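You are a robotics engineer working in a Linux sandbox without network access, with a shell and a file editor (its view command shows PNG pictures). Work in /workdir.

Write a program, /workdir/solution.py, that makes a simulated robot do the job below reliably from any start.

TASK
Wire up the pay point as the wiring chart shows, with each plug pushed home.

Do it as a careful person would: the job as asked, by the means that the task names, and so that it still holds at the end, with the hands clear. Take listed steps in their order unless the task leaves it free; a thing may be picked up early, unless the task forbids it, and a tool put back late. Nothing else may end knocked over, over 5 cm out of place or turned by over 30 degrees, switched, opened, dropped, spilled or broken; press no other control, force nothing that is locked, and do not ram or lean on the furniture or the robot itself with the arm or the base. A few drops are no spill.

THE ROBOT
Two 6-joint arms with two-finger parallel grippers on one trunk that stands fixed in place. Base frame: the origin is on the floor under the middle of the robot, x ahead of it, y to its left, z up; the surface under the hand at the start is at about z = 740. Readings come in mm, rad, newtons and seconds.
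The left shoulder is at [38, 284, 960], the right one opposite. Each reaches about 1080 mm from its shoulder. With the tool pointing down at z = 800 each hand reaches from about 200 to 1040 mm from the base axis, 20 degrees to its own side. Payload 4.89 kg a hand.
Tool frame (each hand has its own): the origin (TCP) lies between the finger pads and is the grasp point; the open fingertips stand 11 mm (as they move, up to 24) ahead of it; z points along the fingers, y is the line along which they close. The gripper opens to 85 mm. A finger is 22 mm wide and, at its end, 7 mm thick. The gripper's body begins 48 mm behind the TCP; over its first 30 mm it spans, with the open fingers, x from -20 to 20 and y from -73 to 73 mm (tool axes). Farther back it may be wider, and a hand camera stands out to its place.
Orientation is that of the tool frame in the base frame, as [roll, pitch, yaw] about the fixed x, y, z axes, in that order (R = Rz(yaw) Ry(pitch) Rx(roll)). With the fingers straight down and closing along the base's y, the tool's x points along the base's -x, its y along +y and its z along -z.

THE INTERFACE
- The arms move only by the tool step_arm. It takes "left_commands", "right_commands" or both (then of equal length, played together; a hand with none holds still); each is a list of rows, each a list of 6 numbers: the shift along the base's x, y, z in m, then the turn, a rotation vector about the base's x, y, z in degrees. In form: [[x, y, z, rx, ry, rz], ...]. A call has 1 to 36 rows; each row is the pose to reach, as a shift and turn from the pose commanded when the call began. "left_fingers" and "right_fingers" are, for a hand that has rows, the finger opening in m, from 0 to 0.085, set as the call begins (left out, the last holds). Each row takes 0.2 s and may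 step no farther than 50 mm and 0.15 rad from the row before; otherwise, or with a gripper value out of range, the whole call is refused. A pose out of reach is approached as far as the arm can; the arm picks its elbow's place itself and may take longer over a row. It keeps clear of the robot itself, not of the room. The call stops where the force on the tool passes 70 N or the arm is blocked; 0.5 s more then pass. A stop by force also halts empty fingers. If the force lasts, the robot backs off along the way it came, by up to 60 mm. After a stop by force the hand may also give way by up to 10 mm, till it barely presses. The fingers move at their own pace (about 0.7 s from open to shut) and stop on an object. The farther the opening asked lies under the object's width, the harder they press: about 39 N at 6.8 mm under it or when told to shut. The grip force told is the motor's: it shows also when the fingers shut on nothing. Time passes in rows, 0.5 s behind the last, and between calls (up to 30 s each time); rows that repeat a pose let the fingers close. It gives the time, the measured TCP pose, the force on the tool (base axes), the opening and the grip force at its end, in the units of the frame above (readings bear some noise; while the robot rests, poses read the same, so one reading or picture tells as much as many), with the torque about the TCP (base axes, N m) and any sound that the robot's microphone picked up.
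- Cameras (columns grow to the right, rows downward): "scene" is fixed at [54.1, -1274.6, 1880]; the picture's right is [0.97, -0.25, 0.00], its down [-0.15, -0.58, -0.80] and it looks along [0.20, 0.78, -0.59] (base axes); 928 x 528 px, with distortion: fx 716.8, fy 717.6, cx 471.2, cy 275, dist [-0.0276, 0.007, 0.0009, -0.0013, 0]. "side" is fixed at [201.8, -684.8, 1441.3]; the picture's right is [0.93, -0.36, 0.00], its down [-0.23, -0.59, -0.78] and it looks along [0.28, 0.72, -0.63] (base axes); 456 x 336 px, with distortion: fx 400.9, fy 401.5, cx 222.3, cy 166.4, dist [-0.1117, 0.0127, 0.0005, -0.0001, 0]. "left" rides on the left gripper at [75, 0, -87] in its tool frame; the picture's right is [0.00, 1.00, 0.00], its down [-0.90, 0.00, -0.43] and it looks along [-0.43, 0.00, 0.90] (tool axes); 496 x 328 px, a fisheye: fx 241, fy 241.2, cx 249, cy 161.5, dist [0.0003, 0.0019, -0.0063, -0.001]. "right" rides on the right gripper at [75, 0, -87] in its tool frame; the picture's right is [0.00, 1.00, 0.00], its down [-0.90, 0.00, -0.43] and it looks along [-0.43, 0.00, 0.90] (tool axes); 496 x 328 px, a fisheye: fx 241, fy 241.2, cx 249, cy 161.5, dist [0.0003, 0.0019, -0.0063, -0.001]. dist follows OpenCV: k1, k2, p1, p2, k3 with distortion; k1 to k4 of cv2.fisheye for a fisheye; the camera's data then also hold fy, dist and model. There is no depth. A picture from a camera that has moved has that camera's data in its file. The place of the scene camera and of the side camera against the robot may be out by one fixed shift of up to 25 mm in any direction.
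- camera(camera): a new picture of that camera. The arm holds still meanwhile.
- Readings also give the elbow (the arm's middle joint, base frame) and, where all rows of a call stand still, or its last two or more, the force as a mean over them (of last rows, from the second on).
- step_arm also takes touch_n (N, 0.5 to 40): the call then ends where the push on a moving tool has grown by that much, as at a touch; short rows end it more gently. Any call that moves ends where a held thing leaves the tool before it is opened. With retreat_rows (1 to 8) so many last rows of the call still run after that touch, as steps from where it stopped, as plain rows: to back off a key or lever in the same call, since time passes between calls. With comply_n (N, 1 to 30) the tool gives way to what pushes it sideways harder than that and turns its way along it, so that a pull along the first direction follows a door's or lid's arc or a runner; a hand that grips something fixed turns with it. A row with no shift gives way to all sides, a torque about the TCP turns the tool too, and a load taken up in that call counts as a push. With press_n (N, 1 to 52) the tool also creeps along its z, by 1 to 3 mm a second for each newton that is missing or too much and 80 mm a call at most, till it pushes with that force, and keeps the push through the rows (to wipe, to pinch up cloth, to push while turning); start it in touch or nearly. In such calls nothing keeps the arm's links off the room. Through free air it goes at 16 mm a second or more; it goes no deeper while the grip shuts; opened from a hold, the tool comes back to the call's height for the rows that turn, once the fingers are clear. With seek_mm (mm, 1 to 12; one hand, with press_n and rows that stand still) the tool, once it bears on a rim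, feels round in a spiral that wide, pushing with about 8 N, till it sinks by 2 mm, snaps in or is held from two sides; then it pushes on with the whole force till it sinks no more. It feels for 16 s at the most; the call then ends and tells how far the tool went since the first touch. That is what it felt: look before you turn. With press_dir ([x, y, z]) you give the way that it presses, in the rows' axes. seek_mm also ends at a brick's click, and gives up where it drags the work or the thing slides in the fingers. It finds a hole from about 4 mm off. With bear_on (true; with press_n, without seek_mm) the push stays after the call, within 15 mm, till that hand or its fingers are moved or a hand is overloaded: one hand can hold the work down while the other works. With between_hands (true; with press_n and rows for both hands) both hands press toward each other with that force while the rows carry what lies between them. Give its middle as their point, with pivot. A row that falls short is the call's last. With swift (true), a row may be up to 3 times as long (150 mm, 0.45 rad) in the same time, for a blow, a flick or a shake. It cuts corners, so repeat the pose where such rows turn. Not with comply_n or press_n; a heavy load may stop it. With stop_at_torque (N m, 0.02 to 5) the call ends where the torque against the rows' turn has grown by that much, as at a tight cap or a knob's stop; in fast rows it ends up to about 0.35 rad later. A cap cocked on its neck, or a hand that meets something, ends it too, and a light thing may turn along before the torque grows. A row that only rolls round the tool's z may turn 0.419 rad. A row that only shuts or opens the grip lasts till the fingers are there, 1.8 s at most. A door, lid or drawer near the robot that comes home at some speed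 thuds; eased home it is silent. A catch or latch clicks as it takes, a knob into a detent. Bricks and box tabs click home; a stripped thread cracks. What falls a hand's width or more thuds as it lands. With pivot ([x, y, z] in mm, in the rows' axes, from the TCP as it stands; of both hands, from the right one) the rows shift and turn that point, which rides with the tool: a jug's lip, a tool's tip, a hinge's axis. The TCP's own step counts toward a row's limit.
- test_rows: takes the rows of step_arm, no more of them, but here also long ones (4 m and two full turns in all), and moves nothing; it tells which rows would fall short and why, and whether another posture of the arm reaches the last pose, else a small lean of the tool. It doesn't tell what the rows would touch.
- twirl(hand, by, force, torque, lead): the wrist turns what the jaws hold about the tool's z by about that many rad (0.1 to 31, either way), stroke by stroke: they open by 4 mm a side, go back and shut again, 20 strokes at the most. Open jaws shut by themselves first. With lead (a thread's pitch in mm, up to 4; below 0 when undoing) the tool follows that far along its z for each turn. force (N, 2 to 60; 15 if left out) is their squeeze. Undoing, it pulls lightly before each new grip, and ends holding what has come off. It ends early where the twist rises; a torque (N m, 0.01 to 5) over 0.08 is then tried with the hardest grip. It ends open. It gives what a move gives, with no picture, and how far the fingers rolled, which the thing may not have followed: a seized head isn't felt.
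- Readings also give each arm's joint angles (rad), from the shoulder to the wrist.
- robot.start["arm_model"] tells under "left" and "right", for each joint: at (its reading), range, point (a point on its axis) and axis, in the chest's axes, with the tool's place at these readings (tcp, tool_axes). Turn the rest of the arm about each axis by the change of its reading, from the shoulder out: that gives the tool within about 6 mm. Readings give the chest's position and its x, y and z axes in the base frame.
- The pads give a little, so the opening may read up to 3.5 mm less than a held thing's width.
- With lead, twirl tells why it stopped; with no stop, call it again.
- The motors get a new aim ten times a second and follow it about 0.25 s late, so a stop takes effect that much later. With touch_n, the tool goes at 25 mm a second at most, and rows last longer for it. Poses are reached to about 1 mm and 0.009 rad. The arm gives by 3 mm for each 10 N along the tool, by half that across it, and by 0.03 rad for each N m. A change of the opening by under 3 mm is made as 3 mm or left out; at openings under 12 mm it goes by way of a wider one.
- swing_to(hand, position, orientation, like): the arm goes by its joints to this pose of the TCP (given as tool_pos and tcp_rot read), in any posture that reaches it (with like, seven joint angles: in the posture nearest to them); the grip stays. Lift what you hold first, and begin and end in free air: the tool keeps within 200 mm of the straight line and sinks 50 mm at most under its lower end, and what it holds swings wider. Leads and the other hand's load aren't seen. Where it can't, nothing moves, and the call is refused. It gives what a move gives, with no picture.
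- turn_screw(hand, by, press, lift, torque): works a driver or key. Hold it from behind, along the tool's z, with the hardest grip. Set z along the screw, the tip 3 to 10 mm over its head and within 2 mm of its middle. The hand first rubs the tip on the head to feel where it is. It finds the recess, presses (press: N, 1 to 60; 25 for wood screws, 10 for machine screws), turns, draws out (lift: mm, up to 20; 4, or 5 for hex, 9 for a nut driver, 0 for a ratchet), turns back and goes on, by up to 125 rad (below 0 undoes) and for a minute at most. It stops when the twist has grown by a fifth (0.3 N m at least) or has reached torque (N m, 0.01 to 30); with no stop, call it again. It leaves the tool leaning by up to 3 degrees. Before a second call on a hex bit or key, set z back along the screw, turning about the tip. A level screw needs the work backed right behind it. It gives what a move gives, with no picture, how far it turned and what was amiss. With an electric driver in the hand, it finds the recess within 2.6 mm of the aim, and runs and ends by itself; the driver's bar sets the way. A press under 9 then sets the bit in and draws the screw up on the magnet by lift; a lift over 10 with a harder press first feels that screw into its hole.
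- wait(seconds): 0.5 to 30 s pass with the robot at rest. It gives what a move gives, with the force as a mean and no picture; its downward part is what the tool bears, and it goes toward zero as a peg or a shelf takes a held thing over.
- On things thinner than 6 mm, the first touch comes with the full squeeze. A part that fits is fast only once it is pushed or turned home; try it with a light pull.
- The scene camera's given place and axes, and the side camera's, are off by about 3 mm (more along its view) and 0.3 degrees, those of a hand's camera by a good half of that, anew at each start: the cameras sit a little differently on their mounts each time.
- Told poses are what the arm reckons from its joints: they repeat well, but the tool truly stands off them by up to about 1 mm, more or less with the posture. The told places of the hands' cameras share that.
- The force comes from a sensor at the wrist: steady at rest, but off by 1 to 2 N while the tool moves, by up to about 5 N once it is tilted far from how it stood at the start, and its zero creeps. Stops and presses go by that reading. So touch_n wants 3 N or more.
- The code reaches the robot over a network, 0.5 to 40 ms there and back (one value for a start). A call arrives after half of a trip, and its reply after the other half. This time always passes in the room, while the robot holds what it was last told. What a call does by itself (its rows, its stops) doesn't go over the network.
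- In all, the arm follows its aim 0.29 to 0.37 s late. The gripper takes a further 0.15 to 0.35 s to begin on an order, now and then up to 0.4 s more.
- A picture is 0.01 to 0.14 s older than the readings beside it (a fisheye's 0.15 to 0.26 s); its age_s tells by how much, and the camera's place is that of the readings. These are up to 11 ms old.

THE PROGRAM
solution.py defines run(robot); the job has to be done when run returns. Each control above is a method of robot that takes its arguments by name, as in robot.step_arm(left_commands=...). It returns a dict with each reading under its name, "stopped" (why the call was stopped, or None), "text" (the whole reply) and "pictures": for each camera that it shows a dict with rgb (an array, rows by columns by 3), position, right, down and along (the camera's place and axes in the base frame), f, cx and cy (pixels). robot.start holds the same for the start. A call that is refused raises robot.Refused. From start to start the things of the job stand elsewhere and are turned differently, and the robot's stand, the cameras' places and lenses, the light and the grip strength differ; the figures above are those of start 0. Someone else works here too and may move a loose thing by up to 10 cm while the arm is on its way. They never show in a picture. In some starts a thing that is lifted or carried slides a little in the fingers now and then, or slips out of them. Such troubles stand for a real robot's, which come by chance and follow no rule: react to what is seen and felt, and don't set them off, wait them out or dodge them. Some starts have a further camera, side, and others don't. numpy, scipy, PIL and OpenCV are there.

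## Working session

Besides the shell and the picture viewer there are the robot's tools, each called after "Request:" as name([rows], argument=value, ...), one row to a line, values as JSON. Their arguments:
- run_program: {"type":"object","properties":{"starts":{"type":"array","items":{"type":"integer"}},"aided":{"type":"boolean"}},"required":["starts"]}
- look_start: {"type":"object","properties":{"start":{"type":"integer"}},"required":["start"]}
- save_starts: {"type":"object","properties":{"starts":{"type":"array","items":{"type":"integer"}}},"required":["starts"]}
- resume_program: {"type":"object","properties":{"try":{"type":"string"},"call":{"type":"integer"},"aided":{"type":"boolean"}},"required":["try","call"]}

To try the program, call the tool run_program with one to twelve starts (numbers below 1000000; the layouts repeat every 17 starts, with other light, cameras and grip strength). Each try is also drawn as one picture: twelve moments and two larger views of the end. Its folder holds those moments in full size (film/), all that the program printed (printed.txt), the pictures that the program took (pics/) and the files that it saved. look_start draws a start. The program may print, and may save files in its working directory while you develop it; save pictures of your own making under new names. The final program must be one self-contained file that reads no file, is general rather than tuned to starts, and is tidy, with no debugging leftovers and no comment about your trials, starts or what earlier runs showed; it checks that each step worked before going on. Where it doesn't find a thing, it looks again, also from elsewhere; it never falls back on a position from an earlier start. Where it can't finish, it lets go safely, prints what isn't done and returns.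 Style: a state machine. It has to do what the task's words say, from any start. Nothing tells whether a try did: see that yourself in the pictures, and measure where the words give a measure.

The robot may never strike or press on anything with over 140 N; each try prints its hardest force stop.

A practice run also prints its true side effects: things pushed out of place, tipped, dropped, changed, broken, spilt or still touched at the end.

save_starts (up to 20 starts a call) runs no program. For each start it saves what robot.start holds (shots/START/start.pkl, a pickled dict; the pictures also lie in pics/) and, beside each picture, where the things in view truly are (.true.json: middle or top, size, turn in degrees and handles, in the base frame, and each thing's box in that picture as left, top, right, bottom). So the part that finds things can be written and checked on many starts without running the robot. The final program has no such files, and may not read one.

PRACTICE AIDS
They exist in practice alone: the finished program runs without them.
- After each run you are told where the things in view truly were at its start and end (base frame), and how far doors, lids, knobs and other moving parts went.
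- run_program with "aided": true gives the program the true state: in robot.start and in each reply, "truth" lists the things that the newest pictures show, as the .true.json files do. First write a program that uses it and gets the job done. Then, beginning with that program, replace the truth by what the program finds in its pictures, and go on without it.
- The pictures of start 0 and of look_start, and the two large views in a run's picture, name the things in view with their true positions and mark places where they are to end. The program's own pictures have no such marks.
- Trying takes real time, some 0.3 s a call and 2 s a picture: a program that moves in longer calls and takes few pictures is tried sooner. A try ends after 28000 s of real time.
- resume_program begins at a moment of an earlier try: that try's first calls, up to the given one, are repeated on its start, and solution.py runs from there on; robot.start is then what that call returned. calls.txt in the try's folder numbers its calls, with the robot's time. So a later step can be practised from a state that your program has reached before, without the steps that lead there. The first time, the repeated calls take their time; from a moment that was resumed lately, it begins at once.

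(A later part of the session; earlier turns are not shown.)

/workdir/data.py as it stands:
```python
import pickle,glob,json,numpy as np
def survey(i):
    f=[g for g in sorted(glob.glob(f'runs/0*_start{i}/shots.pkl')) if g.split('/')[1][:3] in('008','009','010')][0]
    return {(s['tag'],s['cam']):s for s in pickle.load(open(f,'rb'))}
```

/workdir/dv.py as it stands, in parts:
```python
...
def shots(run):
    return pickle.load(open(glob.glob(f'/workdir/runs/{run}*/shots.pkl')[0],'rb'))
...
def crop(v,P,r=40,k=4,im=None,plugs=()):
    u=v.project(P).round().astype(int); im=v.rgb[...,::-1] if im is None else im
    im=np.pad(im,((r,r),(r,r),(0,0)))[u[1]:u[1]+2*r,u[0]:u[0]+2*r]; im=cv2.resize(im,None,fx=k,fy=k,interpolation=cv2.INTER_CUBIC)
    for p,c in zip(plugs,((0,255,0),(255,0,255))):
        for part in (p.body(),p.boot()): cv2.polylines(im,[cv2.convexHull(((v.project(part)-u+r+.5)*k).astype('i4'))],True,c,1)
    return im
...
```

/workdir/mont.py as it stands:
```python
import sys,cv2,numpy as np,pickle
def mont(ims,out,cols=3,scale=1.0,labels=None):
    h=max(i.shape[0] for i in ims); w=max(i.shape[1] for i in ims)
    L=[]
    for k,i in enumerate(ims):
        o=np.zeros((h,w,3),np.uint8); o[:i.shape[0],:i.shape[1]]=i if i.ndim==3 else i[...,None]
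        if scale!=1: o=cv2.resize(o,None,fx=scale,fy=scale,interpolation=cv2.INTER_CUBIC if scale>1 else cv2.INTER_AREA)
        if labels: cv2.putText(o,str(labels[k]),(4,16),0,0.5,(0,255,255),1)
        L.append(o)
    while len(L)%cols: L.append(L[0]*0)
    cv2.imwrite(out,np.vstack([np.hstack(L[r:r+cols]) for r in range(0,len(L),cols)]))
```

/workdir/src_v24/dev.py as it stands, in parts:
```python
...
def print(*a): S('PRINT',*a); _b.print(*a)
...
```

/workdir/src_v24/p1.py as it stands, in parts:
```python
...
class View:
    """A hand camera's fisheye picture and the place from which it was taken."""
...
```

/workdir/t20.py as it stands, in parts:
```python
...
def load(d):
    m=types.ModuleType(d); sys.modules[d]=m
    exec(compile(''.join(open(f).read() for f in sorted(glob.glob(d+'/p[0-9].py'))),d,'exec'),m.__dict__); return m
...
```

Request:
run_program(starts=[52,53,54,55,61,63,60,51,65,67,57,59], aided=false)

```text
start 52: the program ran to its end; ended at 732 s after 387 calls; force stops 0; side effects: none; picture: runs/025_start52/film.png
truly, at the start (base frame, mm): blue lead middle [382.0, -176.0, 746.0]; blue plug middle [434.0, -29.0, 746.0], turned -28.0 degrees; blue plug middle [477.0, -52.0, 746.0], turned -28.0 degrees; white lead middle [502.0, 381.0, 746.0]; white plug middle [446.0, 239.0, 746.0], turned 158.0 degrees; white plug middle [491.0, 221.0, 746.0], turned 158.0 degrees; red lead middle [415.0, -277.0, 742.0]; red plug middle [324.0, -146.0, 747.0], turned 26.0 degrees; red plug middle [367.0, -124.0, 747.0], turned 26.0 degrees; yellow lead middle [443.0, 239.0, 742.0]; yellow plug middle [374.0, 95.0, 747.0], turned 163.0 degrees; yellow plug middle [419.0, 81.0, 747.0], turned 163.0 degrees; wiring chart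 middle [803.0, 93.0, 873.0], turned -96.0 degrees
truly, at the end (base frame, mm): blue lead middle [388.0, -10.0, 757.0]; blue plug middle [533.0, 116.0, 781.0], turned -90.0 degrees; blue plug middle [533.0, -135.0, 782.0], turned -90.0 degrees; white lead middle [383.0, 143.0, 754.0]; white plug middle [533.0, 72.0, 782.0], turned -90.0 degrees; white plug middle [533.0, 230.0, 782.0], turned -90.0 degrees; red lead middle [405.0, 193.0, 760.0]; red plug middle [535.0, 365.0, 781.0], turned -89.0 degrees; red plug middle [535.0, 28.0, 782.0], turned -90.0 degrees; yellow lead middle [392.0, -136.0, 754.0]; yellow plug middle [534.0, -270.0, 782.0], turned -90.0 degrees; yellow plug middle [535.0, -16.0, 782.0], turned -90.0 degrees
All leads are plugged in as the chart shows.

start 53: the program ran to its end; ended at 601 s after 324 calls; force stops 0; side effects: none; picture: runs/025_start53/film.png
truly, at the start (base frame, mm): blue lead middle [374.0, -140.0, 742.0]; blue plug middle [345.0, 19.0, 746.0], turned -8.0 degrees; blue plug middle [392.0, 13.0, 746.0], turned -8.0 degrees; white lead middle [395.0, 273.0, 742.0]; white plug middle [349.0, 121.0, 746.0], turned 172.0 degrees; white plug middle [396.0, 114.0, 746.0], turned 172.0 degrees; red lead middle [315.0, -299.0, 742.0]; red plug middle [268.0, -146.0, 747.0], turned 9.0 degrees; red plug middle [315.0, -139.0, 747.0], turned 9.0 degrees; yellow lead middle [260.0, 211.0, 742.0]; yellow plug middle [242.0, 52.0, 747.0], turned -178.0 degrees; yellow plug middle [290.0, 54.0, 747.0], turned -178.0 degrees; wiring chart middle [769.0, 6.0, 873.0], turned -96.0 degrees
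truly, at the end (base frame, mm): blue lead middle [361.0, -27.0, 759.0]; blue plug middle [483.0, 66.0, 782.0], turned -90.0 degrees; blue plug middle [483.0, -185.0, 782.0], turned -91.0 degrees; white lead middle [347.0, 55.0, 755.0]; white plug middle [482.0, 20.0, 781.0], turned -84.0 degrees; white plug middle [483.0, 180.0, 782.0], turned -89.0 degrees; red lead middle [390.0, 98.0, 768.0]; red plug middle [485.0, -22.0, 782.0], turned -90.0 degrees; red plug middle [485.0, 315.0, 782.0], turned -90.0 degrees; yellow lead middle [353.0, -150.0, 757.0]; yellow plug middle [485.0, -320.0, 782.0], turned -90.0 degrees; yellow plug middle [485.0, -66.0, 781.0], turned -91.0 degrees
All leads are plugged in as the chart shows.

start 54: the program ran to its end; ended at 732 s after 387 calls; force stops 0; side effects: none; picture: runs/025_start54/film.png
truly, at the start (base frame, mm): blue lead middle [383.0, -91.0, 743.0]; blue plug middle [415.0, 63.0, 746.0], turned -13.0 degrees; blue plug middle [460.0, 48.0, 746.0], turned -21.0 degrees; white lead middle [434.0, 392.0, 742.0]; white plug middle [405.0, 236.0, 746.0], turned 178.0 degrees; white plug middle [453.0, 234.0, 746.0], turned 178.0 degrees; red lead middle [330.0, -120.0, 743.0]; red plug middle [278.0, 31.0, 747.0], turned 12.0 degrees; red plug middle [324.0, 39.0, 747.0], turned 7.0 degrees; yellow lead middle [286.0, 271.0, 742.0]; yellow plug middle [318.0, 114.0, 747.0], turned -160.0 degrees; yellow plug middle [363.0, 131.0, 747.0], turned -160.0 degrees; wiring chart middle [752.0, -5.0, 873.0], turned -87.0 degrees
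truly, at the end (base frame, mm): blue lead middle [370.0, -6.0, 766.0]; blue plug middle [483.0, 116.0, 781.0], turned -90.0 degrees; blue plug middle [483.0, -135.0, 782.0], turned -90.0 degrees; white lead middle [333.0, 152.0, 754.0]; white plug middle [483.0, 72.0, 782.0], turned -90.0 degrees; white plug middle [483.0, 230.0, 781.0], turned -90.0 degrees; red lead middle [369.0, 153.0, 763.0]; red plug middle [484.0, 364.0, 782.0], turned -88.0 degrees; red plug middle [484.0, 28.0, 782.0], turned -89.0 degrees; yellow lead middle [351.0, -106.0, 756.0]; yellow plug middle [485.0, -270.0, 782.0], turned -90.0 degrees; yellow plug middle [485.0, -16.0, 782.0], turned -91.0 degrees
Setback: a finger met something beside the yellow plug
Setback: the yellow lead was held back on its way
All leads are plugged in as the chart shows.

start 55: the program ran to its end; ended at 955 s after 454 calls; force stops 0; side effects: none; picture: runs/025_start55/film.png
truly, at the start (base frame, mm): blue lead middle [475.0, -178.0, 742.0]; blue plug middle [441.0, -33.0, 746.0], turned 21.0 degrees; blue plug middle [486.0, -16.0, 746.0], turned 21.0 degrees; white lead middle [484.0, 297.0, 742.0]; white plug middle [425.0, 150.0, 746.0], turned 167.0 degrees; white plug middle [471.0, 139.0, 746.0], turned 167.0 degrees; red lead middle [377.0, -366.0, 742.0]; red plug middle [327.0, -214.0, 747.0], turned 10.0 degrees; red plug middle [374.0, -205.0, 747.0], turned 10.0 degrees; yellow lead middle [291.0, 153.0, 742.0]; yellow plug middle [344.0, 2.0, 747.0], turned -152.0 degrees; yellow plug middle [386.0, 25.0, 747.0], turned -152.0 degrees; wiring chart middle [790.0, -93.0, 873.0], turned -89.0 degrees
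truly, at the end (base frame, mm): blue lead middle [398.0, -45.0, 754.0]; blue plug middle [533.0, 66.0, 781.0], turned -90.0 degrees; blue plug middle [533.0, -185.0, 781.0], turned -90.0 degrees; white lead middle [384.0, 111.0, 754.0]; white plug middle [533.0, 22.0, 782.0], turned -90.0 degrees; white plug middle [533.0, 180.0, 782.0], turned -90.0 degrees; red lead middle [410.0, 148.0, 761.0]; red plug middle [535.0, -22.0, 782.0], turned -90.0 degrees; red plug middle [535.0, 315.0, 782.0], turned 85.0 degrees; yellow lead middle [421.0, -177.0, 781.0]; yellow plug middle [534.0, -319.0, 782.0], turned -92.0 degrees; yellow plug middle [535.0, -66.0, 782.0], turned 90.0 degrees
All leads are plugged in as the chart shows.

start 61: the program ran to its end; ended at 922 s after 456 calls; force stops 0; side effects: none; picture: runs/025_start61/film.png
truly, at the start (base frame, mm): blue lead middle [429.0, -353.0, 742.0]; blue plug middle [432.0, -194.0, 746.0], turned -10.0 degrees; blue plug middle [479.0, -202.0, 746.0], turned -10.0 degrees; white lead middle [479.0, 44.0, 742.0]; white plug middle [416.0, -101.0, 746.0], turned 165.0 degrees; white plug middle [462.0, -113.0, 746.0], turned 165.0 degrees; red lead middle [315.0, -297.0, 742.0]; red plug middle [320.0, -137.0, 747.0], turned -10.0 degrees; red plug middle [367.0, -145.0, 747.0], turned -10.0 degrees; yellow lead middle [318.0, 111.0, 742.0]; yellow plug middle [282.0, -45.0, 747.0], turned 175.0 degrees; yellow plug middle [330.0, -49.0, 747.0], turned 175.0 degrees; wiring chart middle [847.0, -179.0, 873.0], turned -88.0 degrees
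truly, at the end (base frame, mm): blue lead middle [409.0, -138.0, 757.0]; blue plug middle [533.0, -33.0, 782.0], turned -92.0 degrees; blue plug middle [533.0, -284.0, 782.0], turned -91.0 degrees; white lead middle [480.0, 36.0, 755.0]; white plug middle [533.0, -78.0, 782.0], turned -90.0 degrees; white plug middle [533.0, 80.0, 782.0], turned -89.0 degrees; red lead middle [456.0, -18.0, 759.0]; red plug middle [534.0, 214.0, 782.0], turned -88.0 degrees; red plug middle [534.0, -122.0, 782.0], turned -89.0 degrees; yellow lead middle [464.0, -236.0, 774.0]; yellow plug middle [535.0, -166.0, 782.0], turned 90.0 degrees; yellow plug middle [534.0, -420.0, 782.0], turned -90.0 degrees
Setback: the yellow plug did not go into hub socket 4
Setback: the yellow lead was held back on its way
All leads are plugged in as the chart shows.

start 63: the program ran to its end; ended at 736 s after 365 calls; force stops 0; side effects: none; picture: runs/025_start63/film.png
truly, at the start (base frame, mm): blue lead middle [406.0, -228.0, 742.0]; blue plug middle [357.0, -87.0, 746.0], turned 26.0 degrees; blue plug middle [400.0, -65.0, 746.0], turned 26.0 degrees; white lead middle [342.0, 229.0, 742.0]; white plug middle [316.0, 75.0, 746.0], turned 175.0 degrees; white plug middle [360.0, 70.0, 746.0], turned 178.0 degrees; red lead middle [241.0, -197.0, 742.0]; red plug middle [253.0, -38.0, 747.0], turned -13.0 degrees; red plug middle [300.0, -49.0, 747.0], turned -13.0 degrees; yellow lead middle [317.0, 297.0, 744.0]; yellow plug middle [246.0, 152.0, 747.0], turned 161.0 degrees; yellow plug middle [264.0, 151.0, 747.0], turned 157.0 degrees; wiring chart middle [750.0, 74.0, 873.0], turned -87.0 degrees
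truly, at the end (base frame, mm): blue lead middle [341.0, -1.0, 755.0]; blue plug middle [483.0, 116.0, 782.0], turned -89.0 degrees; blue plug middle [483.0, -135.0, 782.0], turned -90.0 degrees; white lead middle [334.0, 150.0, 754.0]; white plug middle [483.0, 72.0, 782.0], turned -90.0 degrees; white plug middle [482.0, 229.0, 782.0], turned -87.0 degrees; red lead middle [355.0, 195.0, 756.0]; red plug middle [485.0, 365.0, 782.0], turned -90.0 degrees; red plug middle [485.0, 28.0, 782.0], turned -90.0 degrees; yellow lead middle [361.0, -126.0, 774.0]; yellow plug middle [485.0, -270.0, 782.0], turned 90.0 degrees; yellow plug middle [485.0, -16.0, 782.0], turned -90.0 degrees
All leads are plugged in as the chart shows.

start 60: the program ran to its end; ended at 885 s after 440 calls; force stops 0; side effects: none; picture: runs/025_start60/film.png
truly, at the start (base frame, mm): blue lead middle [541.0, -290.0, 773.0]; blue plug middle [458.0, -175.0, 746.0], turned 39.0 degrees; blue plug middle [495.0, -145.0, 746.0], turned 39.0 degrees; white lead middle [453.0, 301.0, 742.0]; white plug middle [400.0, 162.0, 746.0], turned 152.0 degrees; white plug middle [442.0, 139.0, 746.0], turned 152.0 degrees; red lead middle [390.0, -281.0, 742.0]; red plug middle [336.0, -131.0, 747.0], turned 11.0 degrees; red plug middle [383.0, -121.0, 747.0], turned 11.0 degrees; yellow lead middle [359.0, 154.0, 742.0]; yellow plug middle [336.0, -5.0, 747.0], turned 180.0 degrees; yellow plug middle [384.0, -5.0, 747.0], turned 180.0 degrees; wiring chart middle [798.0, 31.0, 873.0], turned -87.0 degrees
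truly, at the end (base frame, mm): blue lead middle [436.0, -66.0, 761.0]; blue plug middle [533.0, 65.0, 781.0], turned 91.0 degrees; blue plug middle [533.0, -184.0, 782.0], turned -92.0 degrees; white lead middle [385.0, 118.0, 754.0]; white plug middle [533.0, 22.0, 782.0], turned -91.0 degrees; white plug middle [533.0, 180.0, 782.0], turned -90.0 degrees; red lead middle [417.0, 113.0, 756.0]; red plug middle [535.0, 315.0, 782.0], turned -89.0 degrees; red plug middle [535.0, -22.0, 782.0], turned -90.0 degrees; yellow lead middle [446.0, -137.0, 766.0]; yellow plug middle [535.0, -66.0, 782.0], turned -90.0 degrees; yellow plug middle [535.0, -320.0, 782.0], turned -91.0 degrees
All leads are plugged in as the chart shows.

start 51: the program ran to its end; ended at 1003 s after 509 calls; force stops 0; side effects: none; picture: runs/025_start51/film.png
truly, at the start (base frame, mm): blue lead middle [446.0, -218.0, 742.0]; blue plug middle [408.0, -76.0, 746.0], turned 26.0 degrees; blue plug middle [451.0, -56.0, 746.0], turned 26.0 degrees; white lead middle [428.0, 249.0, 743.0]; white plug middle [419.0, 99.0, 746.0], turned 172.0 degrees; white plug middle [466.0, 92.0, 746.0], turned 172.0 degrees; red lead middle [289.0, -166.0, 742.0]; red plug middle [241.0, -13.0, 747.0], turned 9.0 degrees; red plug middle [289.0, -6.0, 747.0], turned 9.0 degrees; yellow lead middle [353.0, 307.0, 742.0]; yellow plug middle [253.0, 182.0, 747.0], turned 150.0 degrees; yellow plug middle [294.0, 158.0, 747.0], turned 150.0 degrees; wiring chart middle [775.0, -30.0, 873.0], turned -82.0 degrees
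truly, at the end (base frame, mm): blue lead middle [360.0, -61.0, 755.0]; blue plug middle [483.0, -185.0, 782.0], turned -90.0 degrees; blue plug middle [483.0, 66.0, 782.0], turned -90.0 degrees; white lead middle [384.0, 39.0, 763.0]; white plug middle [483.0, 179.0, 782.0], turned -89.0 degrees; white plug middle [483.0, 22.0, 782.0], turned -89.0 degrees; red lead middle [363.0, 120.0, 757.0]; red plug middle [485.0, 315.0, 782.0], turned -89.0 degrees; red plug middle [485.0, -22.0, 782.0], turned -90.0 degrees; yellow lead middle [407.0, -130.0, 766.0]; yellow plug middle [485.0, -66.0, 781.0], turned -90.0 degrees; yellow plug middle [485.0, -320.0, 782.0], turned -91.0 degrees
Setback: the white plug is no longer where it was seen
Setback: the white plug slipped in the fingers
All leads are plugged in as the chart shows.

start 65: the program ran to its end; ended at 1099 s after 564 calls; force stops 1, the hardest at 78 N; side effects: none; picture: runs/025_start65/film.png
truly, at the start (base frame, mm): blue lead middle [300.0, -176.0, 743.0]; blue plug middle [374.0, -35.0, 746.0], turned -37.0 degrees; blue plug middle [412.0, -65.0, 746.0], turned -36.0 degrees; white lead middle [362.0, 256.0, 742.0]; white plug middle [384.0, 99.0, 746.0], turned -163.0 degrees; white plug middle [430.0, 112.0, 746.0], turned -163.0 degrees; red lead middle [284.0, -293.0, 743.0]; red plug middle [282.0, -133.0, 747.0], turned -12.0 degrees; red plug middle [328.0, -140.0, 747.0], turned -2.0 degrees; yellow lead middle [312.0, 148.0, 742.0]; yellow plug middle [273.0, 6.0, 747.0], turned 153.0 degrees; yellow plug middle [316.0, -16.0, 747.0], turned 153.0 degrees; wiring chart middle [763.0, 10.0, 873.0], turned -88.0 degrees
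truly, at the end (base frame, mm): blue lead middle [365.0, -72.0, 757.0]; blue plug middle [483.0, 16.0, 782.0], turned -91.0 degrees; blue plug middle [483.0, -234.0, 782.0], turned -93.0 degrees; white lead middle [385.0, -38.0, 767.0]; white plug middle [483.0, -28.0, 782.0], turned -90.0 degrees; white plug middle [483.0, 130.0, 783.0], turned -90.0 degrees; red lead middle [369.0, 62.0, 764.0]; red plug middle [484.0, 265.0, 781.0], turned -90.0 degrees; red plug middle [484.0, -73.0, 781.0], turned -88.0 degrees; yellow lead middle [375.0, -178.0, 765.0]; yellow plug middle [485.0, -370.0, 782.0], turned -91.0 degrees; yellow plug middle [485.0, -116.0, 782.0], turned -91.0 degrees
Setback: a finger met something beside the yellow plug
Setback: a hand did not get where it was sent
All leads are plugged in as the chart shows.

start 67: the program ran to its end; ended at 1151 s after 594 calls; force stops 0; side effects: none; picture: runs/025_start67/film.png
truly, at the start (base frame, mm): blue lead middle [470.0, -353.0, 742.0]; blue plug middle [513.0, -201.0, 746.0], turned -24.0 degrees; blue plug middle [557.0, -221.0, 746.0], turned -24.0 degrees; white lead middle [506.0, 173.0, 743.0]; white plug middle [464.0, 38.0, 746.0], turned 147.0 degrees; white plug middle [504.0, 12.0, 746.0], turned 147.0 degrees; red lead middle [402.0, -222.0, 742.0]; red plug middle [420.0, -63.0, 747.0], turned -15.0 degrees; red plug middle [467.0, -76.0, 747.0], turned -15.0 degrees; yellow lead middle [482.0, 317.0, 742.0]; yellow plug middle [440.0, 162.0, 747.0], turned 173.0 degrees; yellow plug middle [488.0, 157.0, 747.0], turned 173.0 degrees; wiring chart middle [875.0, -84.0, 873.0], turned -91.0 degrees
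truly, at the end (base frame, mm): blue lead middle [441.0, -113.0, 754.0]; blue plug middle [583.0, 15.0, 781.0], turned -88.0 degrees; blue plug middle [583.0, -235.0, 781.0], turned -90.0 degrees; white lead middle [483.0, -17.0, 764.0]; white plug middle [583.0, -28.0, 782.0], turned -90.0 degrees; white plug middle [582.0, 127.0, 782.0], turned -80.0 degrees; red lead middle [452.0, 93.0, 760.0]; red plug middle [584.0, 264.0, 782.0], turned -88.0 degrees; red plug middle [584.0, -72.0, 782.0], turned -91.0 degrees; yellow lead middle [452.0, -203.0, 756.0]; yellow plug middle [585.0, -370.0, 782.0], turned -91.0 degrees; yellow plug middle [585.0, -116.0, 782.0], turned -91.0 degrees
Setback: a finger met something beside the blue plug
Setback: a finger met something beside the white plug
All leads are plugged in as the chart shows.

start 57: the program ran to its end; ended at 849 s after 398 calls; force stops 0; side effects: none; picture: runs/025_start57/film.png
truly, at the start (base frame, mm): blue lead middle [417.0, -157.0, 742.0]; blue plug middle [417.0, 1.0, 746.0], turned -9.0 degrees; blue plug middle [464.0, -6.0, 746.0], turned -9.0 degrees; white lead middle [367.0, 153.0, 742.0]; white plug middle [319.0, 2.0, 746.0], turned 171.0 degrees; white plug middle [367.0, -5.0, 746.0], turned 171.0 degrees; red lead middle [252.0, -240.0, 742.0]; red plug middle [243.0, -80.0, 747.0], turned -6.0 degrees; red plug middle [291.0, -85.0, 747.0], turned -6.0 degrees; yellow lead middle [305.0, 357.0, 742.0]; yellow plug middle [280.0, 199.0, 747.0], turned 179.0 degrees; yellow plug middle [328.0, 198.0, 747.0], turned 179.0 degrees; wiring chart middle [768.0, -133.0, 873.0], turned -85.0 degrees
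truly, at the end (base frame, mm): blue lead middle [359.0, -62.0, 754.0]; blue plug middle [483.0, -185.0, 782.0], turned -91.0 degrees; blue plug middle [483.0, 65.0, 782.0], turned -89.0 degrees; white lead middle [394.0, 157.0, 759.0]; white plug middle [483.0, 22.0, 782.0], turned -91.0 degrees; white plug middle [483.0, 180.0, 781.0], turned -90.0 degrees; red lead middle [376.0, 158.0, 757.0]; red plug middle [485.0, 315.0, 782.0], turned 89.0 degrees; red plug middle [485.0, -22.0, 782.0], turned 90.0 degrees; yellow lead middle [346.0, -204.0, 756.0]; yellow plug middle [485.0, -320.0, 782.0], turned -90.0 degrees; yellow plug middle [485.0, -66.0, 782.0], turned -90.0 degrees
Setback: the yellow plug did not go into the yellow lead's device
All leads are plugged in as the chart shows.

start 59: the program ran to its end; ended at 761 s after 400 calls; force stops 1, the hardest at 86 N; side effects: none; picture: runs/025_start59/film.png
truly, at the start (base frame, mm): blue lead middle [388.0, -193.0, 742.0]; blue plug middle [406.0, -36.0, 746.0], turned -15.0 degrees; blue plug middle [452.0, -48.0, 746.0], turned -15.0 degrees; white lead middle [425.0, 333.0, 742.0]; white plug middle [362.0, 199.0, 746.0], turned 146.0 degrees; white plug middle [402.0, 172.0, 746.0], turned 146.0 degrees; red lead middle [361.0, -82.0, 742.0]; red plug middle [363.0, 56.0, 747.0], turned 21.0 degrees; red plug middle [408.0, 74.0, 747.0], turned 21.0 degrees; yellow lead middle [273.0, 246.0, 742.0]; yellow plug middle [271.0, 86.0, 747.0], turned -172.0 degrees; yellow plug middle [318.0, 92.0, 747.0], turned -172.0 degrees; wiring chart middle [771.0, 57.0, 873.0], turned -84.0 degrees
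truly, at the end (base frame, mm): blue lead middle [355.0, -32.0, 759.0]; blue plug middle [483.0, 116.0, 782.0], turned -89.0 degrees; blue plug middle [483.0, -135.0, 782.0], turned -90.0 degrees; white lead middle [338.0, 148.0, 762.0]; white plug middle [483.0, 72.0, 782.0], turned -91.0 degrees; white plug middle [483.0, 230.0, 782.0], turned -90.0 degrees; red lead middle [373.0, 151.0, 761.0]; red plug middle [484.0, 365.0, 781.0], turned -89.0 degrees; red plug middle [484.0, 27.0, 781.0], turned -88.0 degrees; yellow lead middle [387.0, -88.0, 768.0]; yellow plug middle [485.0, -270.0, 782.0], turned 90.0 degrees; yellow plug middle [485.0, -16.0, 782.0], turned 90.0 degrees
Setback: a hand did not get where it was sent
All leads are plugged in as the chart shows.
```

```bash
cd /workdir && ls runs/025_start67 runs/025_start67/film; ls runs/025_start67/pics | tail -8; head -c 1500 runs/025_start67/calls.txt; echo; grep -n -i "stop\|force" runs/025_start59/calls.txt | head
```

```text
runs/025_start67:
calls.txt
film
film.png
pics
printed.txt
solution.py

runs/025_start67/film:
00_0s.png
01_34s.png
02_74s.png
03_125s.png
04_185s.png
05_261s.png
06_381s.png
07_524s.png
08_733s.png
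09_864s.png
10_1016s.png
11_1151s.png
644_left.json
644_left.png
645_right.json
645_right.png
648_left.json
648_left.png
649_right.json
649_right.png
1 2.9 s step_arm
2 2.9 s camera
3 2.9 s camera
4 5.7 s step_arm
5 5.7 s camera
6 5.7 s camera
7 7.8 s step_arm
8 9.6 s step_arm
9 9.6 s camera
10 9.7 s camera
11 11.3 s step_arm
12 11.3 s camera
13 11.4 s camera
14 13.2 s step_arm
15 13.2 s camera
16 13.3 s camera
17 16.5 s step_arm
18 16.6 s camera
19 16.6 s camera
20 19.7 s step_arm
21 19.8 s test_rows
22 22.0 s step_arm
23 22.0 s camera
24 23.7 s step_arm
25 23.7 s camera
26 25.2 s step_arm
27 25.3 s camera
28 27.4 s test_rows
29 31.7 s step_arm
30 31.7 s camera
31 34.4 s step_arm
32 36.3 s step_arm
33 37.5 s step_arm
34 38.5 s step_arm
35 40.2 s step_arm
36 49.7 s step_arm
37 49.7 s camera
38 51.6 s step_arm
39 53.3 s step_arm
40 55.8 s step_arm
41 57.6 s step_arm
42 59.5 s step_arm
43 62.0 s step_arm
44 62.0 s test_rows
45 65.2 s step_arm
46 68.1 s step_arm
47 68.1 s camera
48 68.2 s camera
49 71.2 s step_arm
50 71.2 s test_rows
51 73.5 s step_arm
52 73.5 s camera
53 75.2 s step_arm
54 75.3 s camera
55 76.8 s step_arm
56 76.8 s camera
57 78.2 s test_rows
58 82.0 s step_arm
59 82.0 s camera
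60 84.8 s step_arm
61 86.6 s step_arm
62 87.9 s step_arm
63 89.5 s step_arm
64 104.4 s step_arm
65 104.5 s camera
66 106.3 s step_arm
67 108.0 s step_arm
68 110.9 s step_arm
69 112.8 s step_arm
70 112.8 s test_rows
71 116.0 s step_arm
72 118.9 s step_arm
73 121.8 s step_arm
74 121.8 s camera
75 121.9 s camera
76 125.2 s step_arm
77 125.2 s test_rows
78 127.5 s step_arm
79 127.5 s camera
80 129.2 s step_arm
81 129.2 s camera
82 130.7 s 
```

View /workdir/runs/025_start67/film.png

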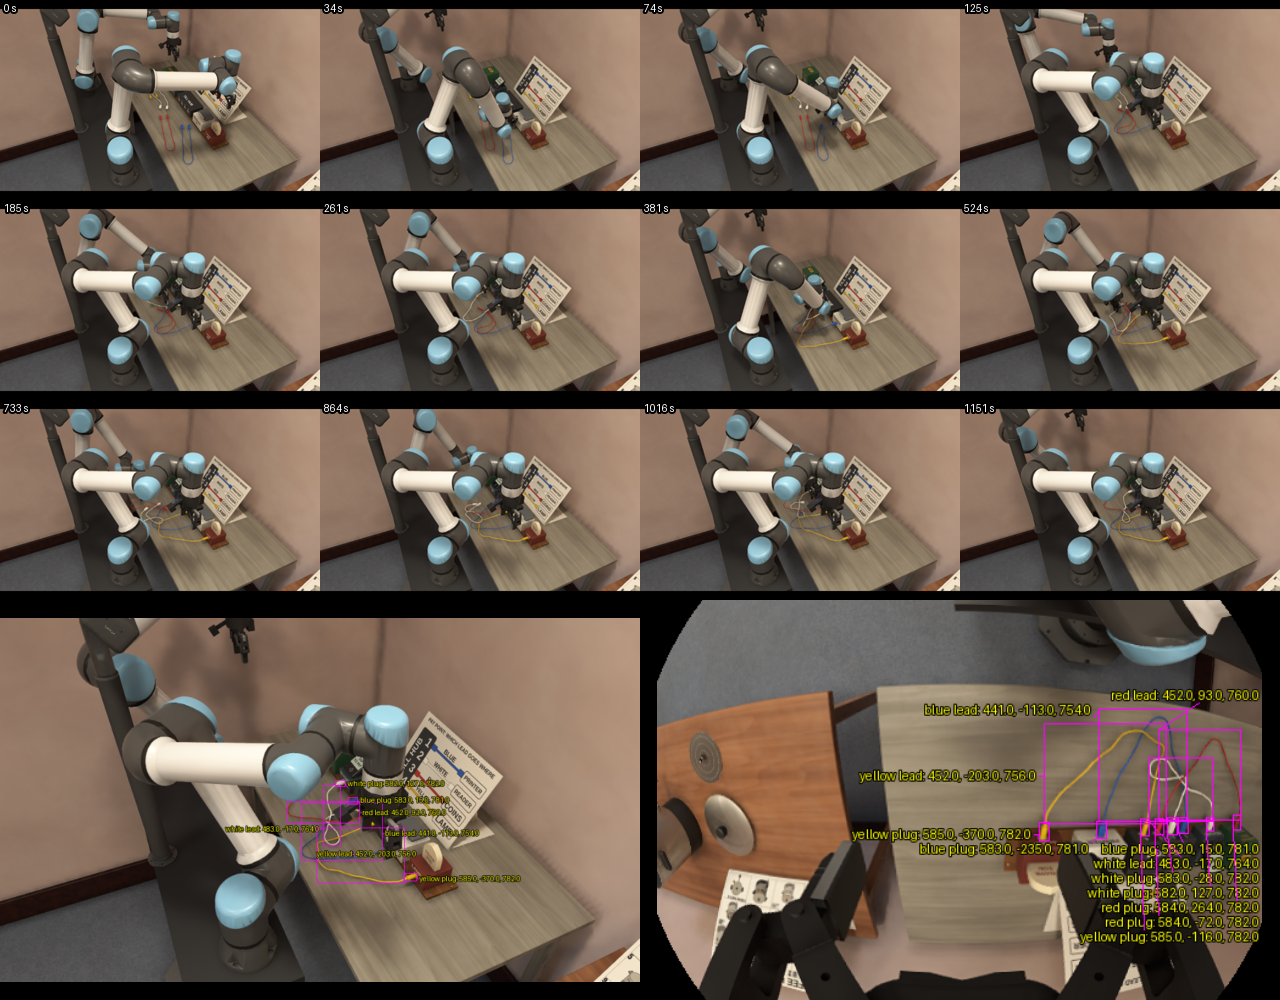

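```bash
cd /workdir && cat runs/025_start67/pics/644_left.json | head -c 700; echo; cat > t21.py <<'E'
from dv import *
import json,sys,os
def pic(f):
    j=json.load(open(f[:-4]+'.json')); j['rgb']=cv2.imread(f)[...,::-1].copy()
    return View(j,j['position'],[j['right'],j['down'],j['along']])
ims=[]
for r,P in (('025_start67',(590,130,782)),('025_start53',(490,22,782)),('025_start63',(490,230,782)),('025_start55',(540,315,782))):
    F=sorted(glob.glob(f'runs/{r}/pics/*_[lr]*.png'),key=lambda f:int(os.path.basename(f).split('_')[0]))[-4:]
    V=sorted(map(pic,F),key=lambda v:abs(v.origin[1]-P[1]))[:2]
    for v in V: ims.append(np.clip(crop(v,np.array(P,float),r=48,k=4)*1.5,0,255).astype('u1'))
cv2.imwrite('v/a.png',np.vstack([np.hstack(ims[:4]),np.hstack(ims[4:])]))
E
python t21.py
```

```text
{"position": [568.1, 199.6, 1053.1], "right": [0.0032, 1.0, 0.0036], "down": [0.9027, -0.0045, 0.4303], "along": [0.4303, 0.0019, -0.9027], "f": 241.0, "cx": 249.0, "cy": 161.5, "fy": 241.2, "dist": [0.0003, 0.0019, -0.0063, -0.001], "model": "fisheye", "age_s": 0.208}
```

View /workdir/v/a.png

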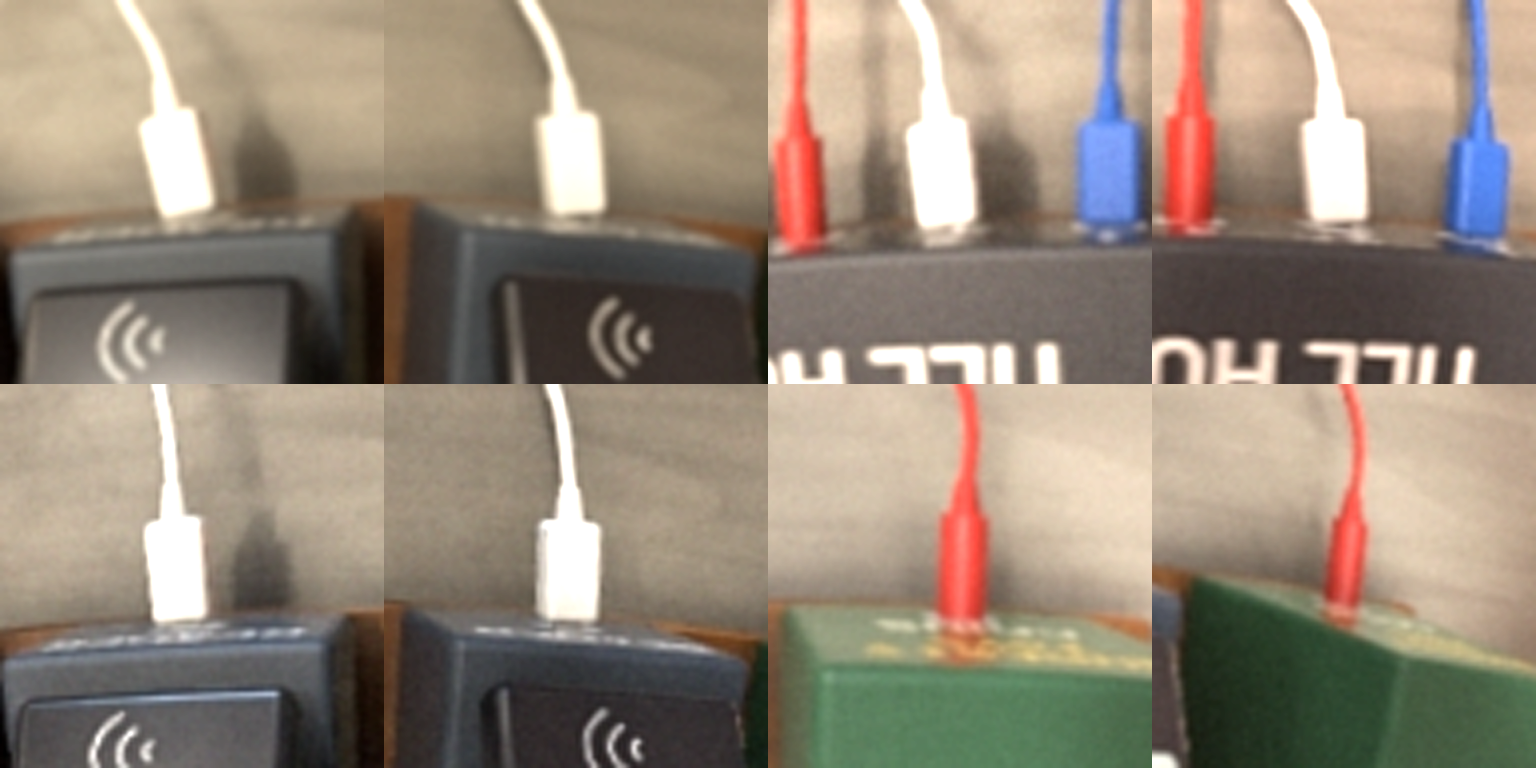

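```bash
cd /workdir && cat > t22.py <<'E'
from dv import *
for run in sorted(glob.glob('/workdir/runs/02[04]_*')):
    r=run.split('/')[-1]; SH=shots(r); H={}
    for s in SH:
        if not s['socks'] or not s['truth']: continue
        for i,(p,c,f,h) in enumerate(s['socks']):
            if not f: continue
            for t in s['truth']:
                if t['name']==c+' plug' and np.linalg.norm(np.array(t['centre'])-p+[16,0,0])<8:
                    e=(round(t['centre'][0]-round(p[0],-1)),round(t['yaw']%180-90),round(t['tilt']-90))
                    L=H.setdefault((i,c),[])
                    if not L or max(abs(a-b) for a,b in zip(L[-1][1],e))>1: L.append((s['n'],e))
    for k,L in H.items():
        if any(abs(e[1])>3 or abs(e[2])>5 for n,e in L): print(r,k,' '.join('#%d%s'%(n,str(e).replace(' ','')) for n,e in L))
E
python t22.py
```

```text
020_start25 (7, 'yellow') #571(-16,5,-1) #594(-16,3,-1) #612(-16,1,-1)
020_start26 (2, 'blue') #139(-17,1,5) #183(-17,4,2)
020_start26 (0, 'red') #420(-16,7,-1) #799(-16,5,-1) #1035(-16,3,0)
020_start27 (7, 'yellow') #247(-15,0,0) #294(-16,-4,0) #337(-16,-2,0)
020_start33 (6, 'blue') #44(-18,1,0) #62(-18,2,2) #327(-18,4,3)
024_start45 (7, 'yellow') #312(-16,-36,3)
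024_start46 (3, 'white') #236(-20,0,6) #264(-20,-3,6) #326(-20,-5,6)
```

```bash
cd /workdir && cat > t23.py <<'E'
import json,glob,os,sys,numpy as np
r=sys.argv[1]
F=sorted(glob.glob(f'runs/{r}/pics/*.json'),key=lambda f:int(os.path.basename(f).split('_')[0]))
C=[l.split() for l in open(f'runs/{r}/calls.txt')]
cams=[c for c in C if c[3]=='camera']; F=[f for f in F if not os.path.basename(f).startswith('000')]
print(len(cams),len(F)); k=0; out=''; last=0
for c in C:
    if c[3]=='camera':
        j=json.load(open(F[k])); n=os.path.basename(F[k])[:-5]; k+=1; p=j['position']
        if p[2]>1100 and 'left' in n: out+='\n#%s t%s %s '%(c[0],c[1],n[:3])
        out+='[%s%d,%d,%d]'%(n[4].upper(),p[0],p[1],p[2]-740)
    elif c[3]=='step_arm': out+='%d '%round(float(c[1])-last)
    else: out+='.'
    last=float(c[1])
print(out)
E
python t23.py 025_start59 | cut -c1-260; python t23.py 025_start65 | cut -c1-260
```

```text
101 101
3 
#2 t2.9 002 [L269,169,393][R270,-169,392]3 [L347,129,271][R346,-129,270]2 2 [L302,268,179][R301,-59,179]2 [L301,164,179][R301,-164,177]2 [L301,59,179][R301,-269,179]3 2 
#19 t19.3 022 [L259,193,393][R258,-144,392]3 .2 [L357,120,198]2 [L357,24,198]2 [L297,71,197].5 [L446,-28,141]3 2 1 2 9 1 [L353,26,133]2 2 3 2 .3 3 3 
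#47 t69.7 057 [L258,194,392][R258,-144,392]3 .2 [L313,103,198]2 [L315,5,198]2 [L253,54,198].6 [L403,-44,141]3 2 1 2 18 2 [L353,364,133]2 2 3 2 .3 3 
#74 t127.1 091 [L258,193,393][R258,-144,392]3 .2 [R384,-93,198]2 [R384,3,197]2 [R323,-44,197].5 [R394,-143,142]3 2 1 1 1 11 [R355,-134,135]2 2 3 2 2 .3 3 
#102 t178.0 124 [L258,193,393][R259,-144,392]3 .2 [L345,2,198]2 [L345,-93,198]2 [L284,-45,197].4 [L372,-150,140]3 2 1 1 13 [L356,115,133]2 2 3 2 .3 3 
#128 t227.2 154 [L258,194,392][R258,-145,392]3 .2 [L350,215,197]2 [L349,117,197]2 [L289,167,199].6 [L461,259,141]3 2 1 2 8 2 [L355,229,133]2 2 3 2 .3 3 
#155 t275.6 184 [L258,194,392][R258,-143,392]3 .2 [L309,239,198]2 [L309,143,198]2 [L249,192,197].6 [L421,285,142]3 2 1 2 10 2 [L356,71,133]2 2 3 1 .3 3 3 
#183 t327.8 215 [L258,194,393][R259,-144,392]3 .3 [R235,115,197]2 [R235,211,197]2 [R296,163,198]6 ..........6 3 2 2 ..18 3 2 1 .8 3 
#217 t390.9 251 [L259,193,392][R258,-144,392]3 .2 [L309,394,198]2 [L308,298,197]2 [L250,346,198].5 [L341,416,159]3 1 1 2 .9 2 2 .8 3 
#241 t437.0 277 [L259,193,392][R258,-144,392]3 .2 [L370,348,198]2 [L371,251,198]2 [L310,300,198].4 [L375,399,141]3 2 1 2 18 3 [L346,-17,119]2 2 2 8 2 2 2 .3 3 3 
#272 t508.7 311 [L259,193,393][R258,-144,392]3 .3 [R281,106,197]2 [R281,202,197]2 [R221,154,197]6 .6 3 2 2 ..7 2 6 1 2 .5 1 2 2 2 2 3 2 1 2 
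#306 t574.1 347 [L258,195,392][R257,-145,393]3 .3 [R294,138,196]2 [R294,234,197]2 [R234,186,197]6 .6 3 2 1 .8 3 2 .8 3 
#329 t623.8 371 [L258,194,392][R258,-144,392]3 .3 [R361,113,197]2 [R361,209,197]2 [R302,162,197].3 [R299,153,141]3 2 1 1 18 6 [R353,-269,132]2 2 3 1 .3 3 [L468,299,312][R468,-19,311]2 2 [L468,118,313][R468,-200,311]4 4 3 2 3 [R350,-14,131]2 2 3 1 .3 3 [L468,29
142 142
3 
#2 t3.3 002 [L270,171,393][R269,-171,392]3 [L346,130,271][R344,-130,271]2 2 [L301,270,180][R299,-60,177]2 [L300,166,179][R299,-166,179]2 [L301,61,179][R299,-271,178]3 
#18 t17.2 021 [L260,145,393][R258,-196,392]3 .2 [R363,-111,197]2 [R363,-15,197]2 [R303,-64,197].4 [R346,-155,138]3 2 1 1 13 [R355,-236,131]2 1 2 13 3 1 .3 3 
#46 t81.4 056 [L259,145,393][R258,-195,392]3 .2 [R326,-81,197]2 [R327,14,197]2 [R267,-34,197].4 [R313,-123,140]3 2 1 2 9 [R356,13,133]2 2 3 2 .3 3 3 
#73 t128.8 090 [L259,146,393][R258,-195,391]3 .2 [L382,159,198]2 [L382,63,198]2 [L321,111,198].5 [L401,215,141]3 2 1 2 9 [L357,130,132]2 2 3 2 .3 3 
#99 t174.5 120 [L259,145,393][R258,-196,392]3 .2 [L335,145,198]2 [L335,50,198]2 [L276,97,198].5 [L355,201,141]3 2 1 2 12 [L357,-27,133]2 2 3 1 .3 3 3 
#126 t225.6 151 [L259,146,393][R258,-196,392]3 .2 [R285,-149,197]2 [R284,-54,197]2 [R225,-101,197].5 [R323,-209,141]3 2 1 2 9 [R353,-72,132]2 2 3 2 .3 3 3 
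#153 t274.9 182 [L260,146,393][R258,-194,392]3 .2 [L236,-16,198]2 [L236,-112,198]2 [L296,-63,199]5 .6 1 [R257,-139,157]3 2 1 2 .8 2 2 .8 3 
#179 t327.0 210 [L259,146,393][R258,-195,392]3 .2 [L265,-63,198]2 [L265,-160,198]2 [L325,-111,198].4 [L263,-210,141]3 2 1 2 18 5 [L355,265,132]2 2 3 1 .3 3 
#206 t386.6 240 [L259,146,393][R258,-196,392]3 .2 [R270,-91,197]2 [R270,5,198]2 [R331,-43,197].3 [R217,-38,157]3 1 1 .8 3 3 
#226 t418.8 262 [L259,145,393][R259,-195,392]3 .2 [R303,-66,198]2 [R302,29,197]2 [R243,-17,197].3 3 2 2 .....10 3 1 .8 2 3 
#253 t466.1 291 [L259,146,392][R258,-195,392]3 .2 [R265,-74,197]2 [R265,24,196]2 [R325,-26,198].4 3 2 2 .......15 3 2 .8 4 3 
#282 t521.4 322 [L259,144,393][R258,-195,392]3 .2 [R286,4,197]2 [R286,101,198]2 [R227,52,196]6 .6 [L285,2,158]3 2 1 2 .9 2 2 .7 2 2 2 2 2 2 2 2 
#314 t584.5 356 [L259,146,392][R260,-196,393]3 .3 [R271,24,196]2 [R271,120,198]2 [R332,71,197].....4 .6 [L407,143,142]3 2 1 2 18 7 [L357,-369,133]2 2 3 1 .3 4 4 [L469,200,312][R468,-120,311]2 2 [L469,19,313][R468,-301,312]3 4 3 2 2 .7 4 [L469,200,313][R469,-12
#377 t717.5 423 [L259,146,393][R258,-195,392]3 .2 [R265,-117,198]2 [R266,-22,197]2 [R326,-69,197].4 [R259,-126,157]3 2 1 2 .11 2 2 .8 4 3 
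#402 t767.6 449 [L259,146,393][R258,-195,392]3 .2 [R320,-36,197]2 [R319,58,197]2 [R260,10,196]6 .6 [L340,71,158]3 2 1 1 .8 3 2 .8 4 3 
#428 t823.3 476 [L260,146,393][R258,-196,392]3 .2 [R347,-85,197]2 [R346,11,197]2 [R287,-37,198].4 [R360,67,140]3 2 1 1 10 [R352,-116,128]2 2 3 2 .3 3 
#454 t870.0 503 [L259,146,393][R258,-196,392]3 .2 [R275,-212,197]2 [R275,-116,197]2 [R213,-163,197].6 [R403,-229,140]3 2 1 2 10 4 [R355,-28,132]2 2 3 2 .3 3 3 
#482 t923.0 532 [L259,146,393][R258,-196,392]3 .2 [L371,3,198]2 [L370,-92,198]2 [L311,-43,199]6 .6 3 2 2 ..13 3 2 .8 4 3 
#507 t983.0 559 [L259,145,393][R259,-195,392]3 .2 [L338,66,198]2 [L338,-29,198]2 [L278,18,198].3 3 2 2 ..11 3 1 .8 3 
#530 t1027.9 583 [L260,144,393][R258,-195,391]3 .2 [L348,160,197]2 [L349,63,198]2 [L289,111,198].4 [L307,46,141]3 2 1 2 8 [L357,129,131]2 2 2 17 2 1 .3 4 [L470,200,313][R468,-121,312]2 2 [L469,19,313][R470,-301,312]4 
```

```bash
cd /workdir && ls runs/025_start59/film runs/025_start65/film; sed -n 283,306p runs/025_start59/calls.txt | tr '\n' ';'; echo; sed -n 293,314p runs/025_start65/calls.txt | tr '\n' ';'; python - <<'E'
import cv2,glob,os,numpy as np
def P(r,lo,hi): return [f for f in sorted(glob.glob(f'/workdir/runs/{r}/pics/*.png')) if lo<=int(os.path.basename(f)[:3])<=hi]
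rows=[]
for r,a,b in (('025_start59',311,347),('025_start65',322,356)):
    F=P(r,a,a+1)+P(r,b,b+1); print(F)
    rows.append([cv2.resize(np.clip(cv2.imread(f)[:230,70:430]*1.3,0,255).astype('u1'),None,fx=1.1,fy=1.1) for f in F])
cv2.imwrite('/workdir/v/a.png',np.vstack([np.hstack(r) for r in rows]))
E
```

```text
runs/025_start59/film:
00_0s.png
01_22s.png
02_60s.png
03_85s.png
04_127s.png
05_162s.png
06_227s.png
07_291s.png
08_373s.png
09_477s.png
10_627s.png
11_761s.png

runs/025_start65/film:
00_0s.png
01_35s.png
02_90s.png
03_118s.png
04_182s.png
05_260s.png
06_367s.png
07_514s.png
08_713s.png
09_833s.png
10_976s.png
11_1099s.png
283 523.5 s test_rows;284 529.4 s step_arm;285 532.0 s step_arm;286 533.6 s step_arm;287 535.1 s step_arm;288 535.1 s test_rows;289 535.2 s test_rows;290 541.8 s step_arm;291 543.7 s step_arm;292 549.2 s step_arm;293 550.0 s step_arm;294 551.5 s step_arm;295 551.5 s test_rows;296 556.9 s step_arm;297 558.3 s step_arm;298 560.7 s step_arm;299 562.4 s step_arm;300 564.4 s step_arm;301 566.1 s step_arm;302 568.7 s step_arm;303 570.4 s step_arm;304 571.8 s step_arm;305 574.1 s step_arm;306 574.1 s camera;
293 536.0 s test_rows;294 542.0 s step_arm;295 542.1 s camera;296 544.8 s step_arm;297 546.4 s step_arm;298 547.6 s step_arm;299 549.1 s step_arm;300 549.2 s test_rows;301 557.9 s step_arm;302 560.3 s step_arm;303 561.8 s step_arm;304 561.8 s test_rows;305 568.5 s step_arm;306 570.2 s step_arm;307 572.4 s step_arm;308 573.9 s step_arm;309 576.1 s step_arm;310 577.8 s step_arm;311 579.9 s step_arm;312 582.0 s step_arm;313 584.4 s step_arm;314 584.5 s camera;['/workdir/runs/025_start59/pics/311_left.png', '/workdir/runs/025_start59/pics/312_right.png', '/workdir/runs/025_start59/pics/347_left.png', '/workdir/runs/025_start59/pics/348_right.png']
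['/workdir/runs/025_start65/pics/322_left.png', '/workdir/runs/025_start65/pics/323_right.png', '/workdir/runs/025_start65/pics/356_left.png', '/workdir/runs/025_start65/pics/357_right.png']
```

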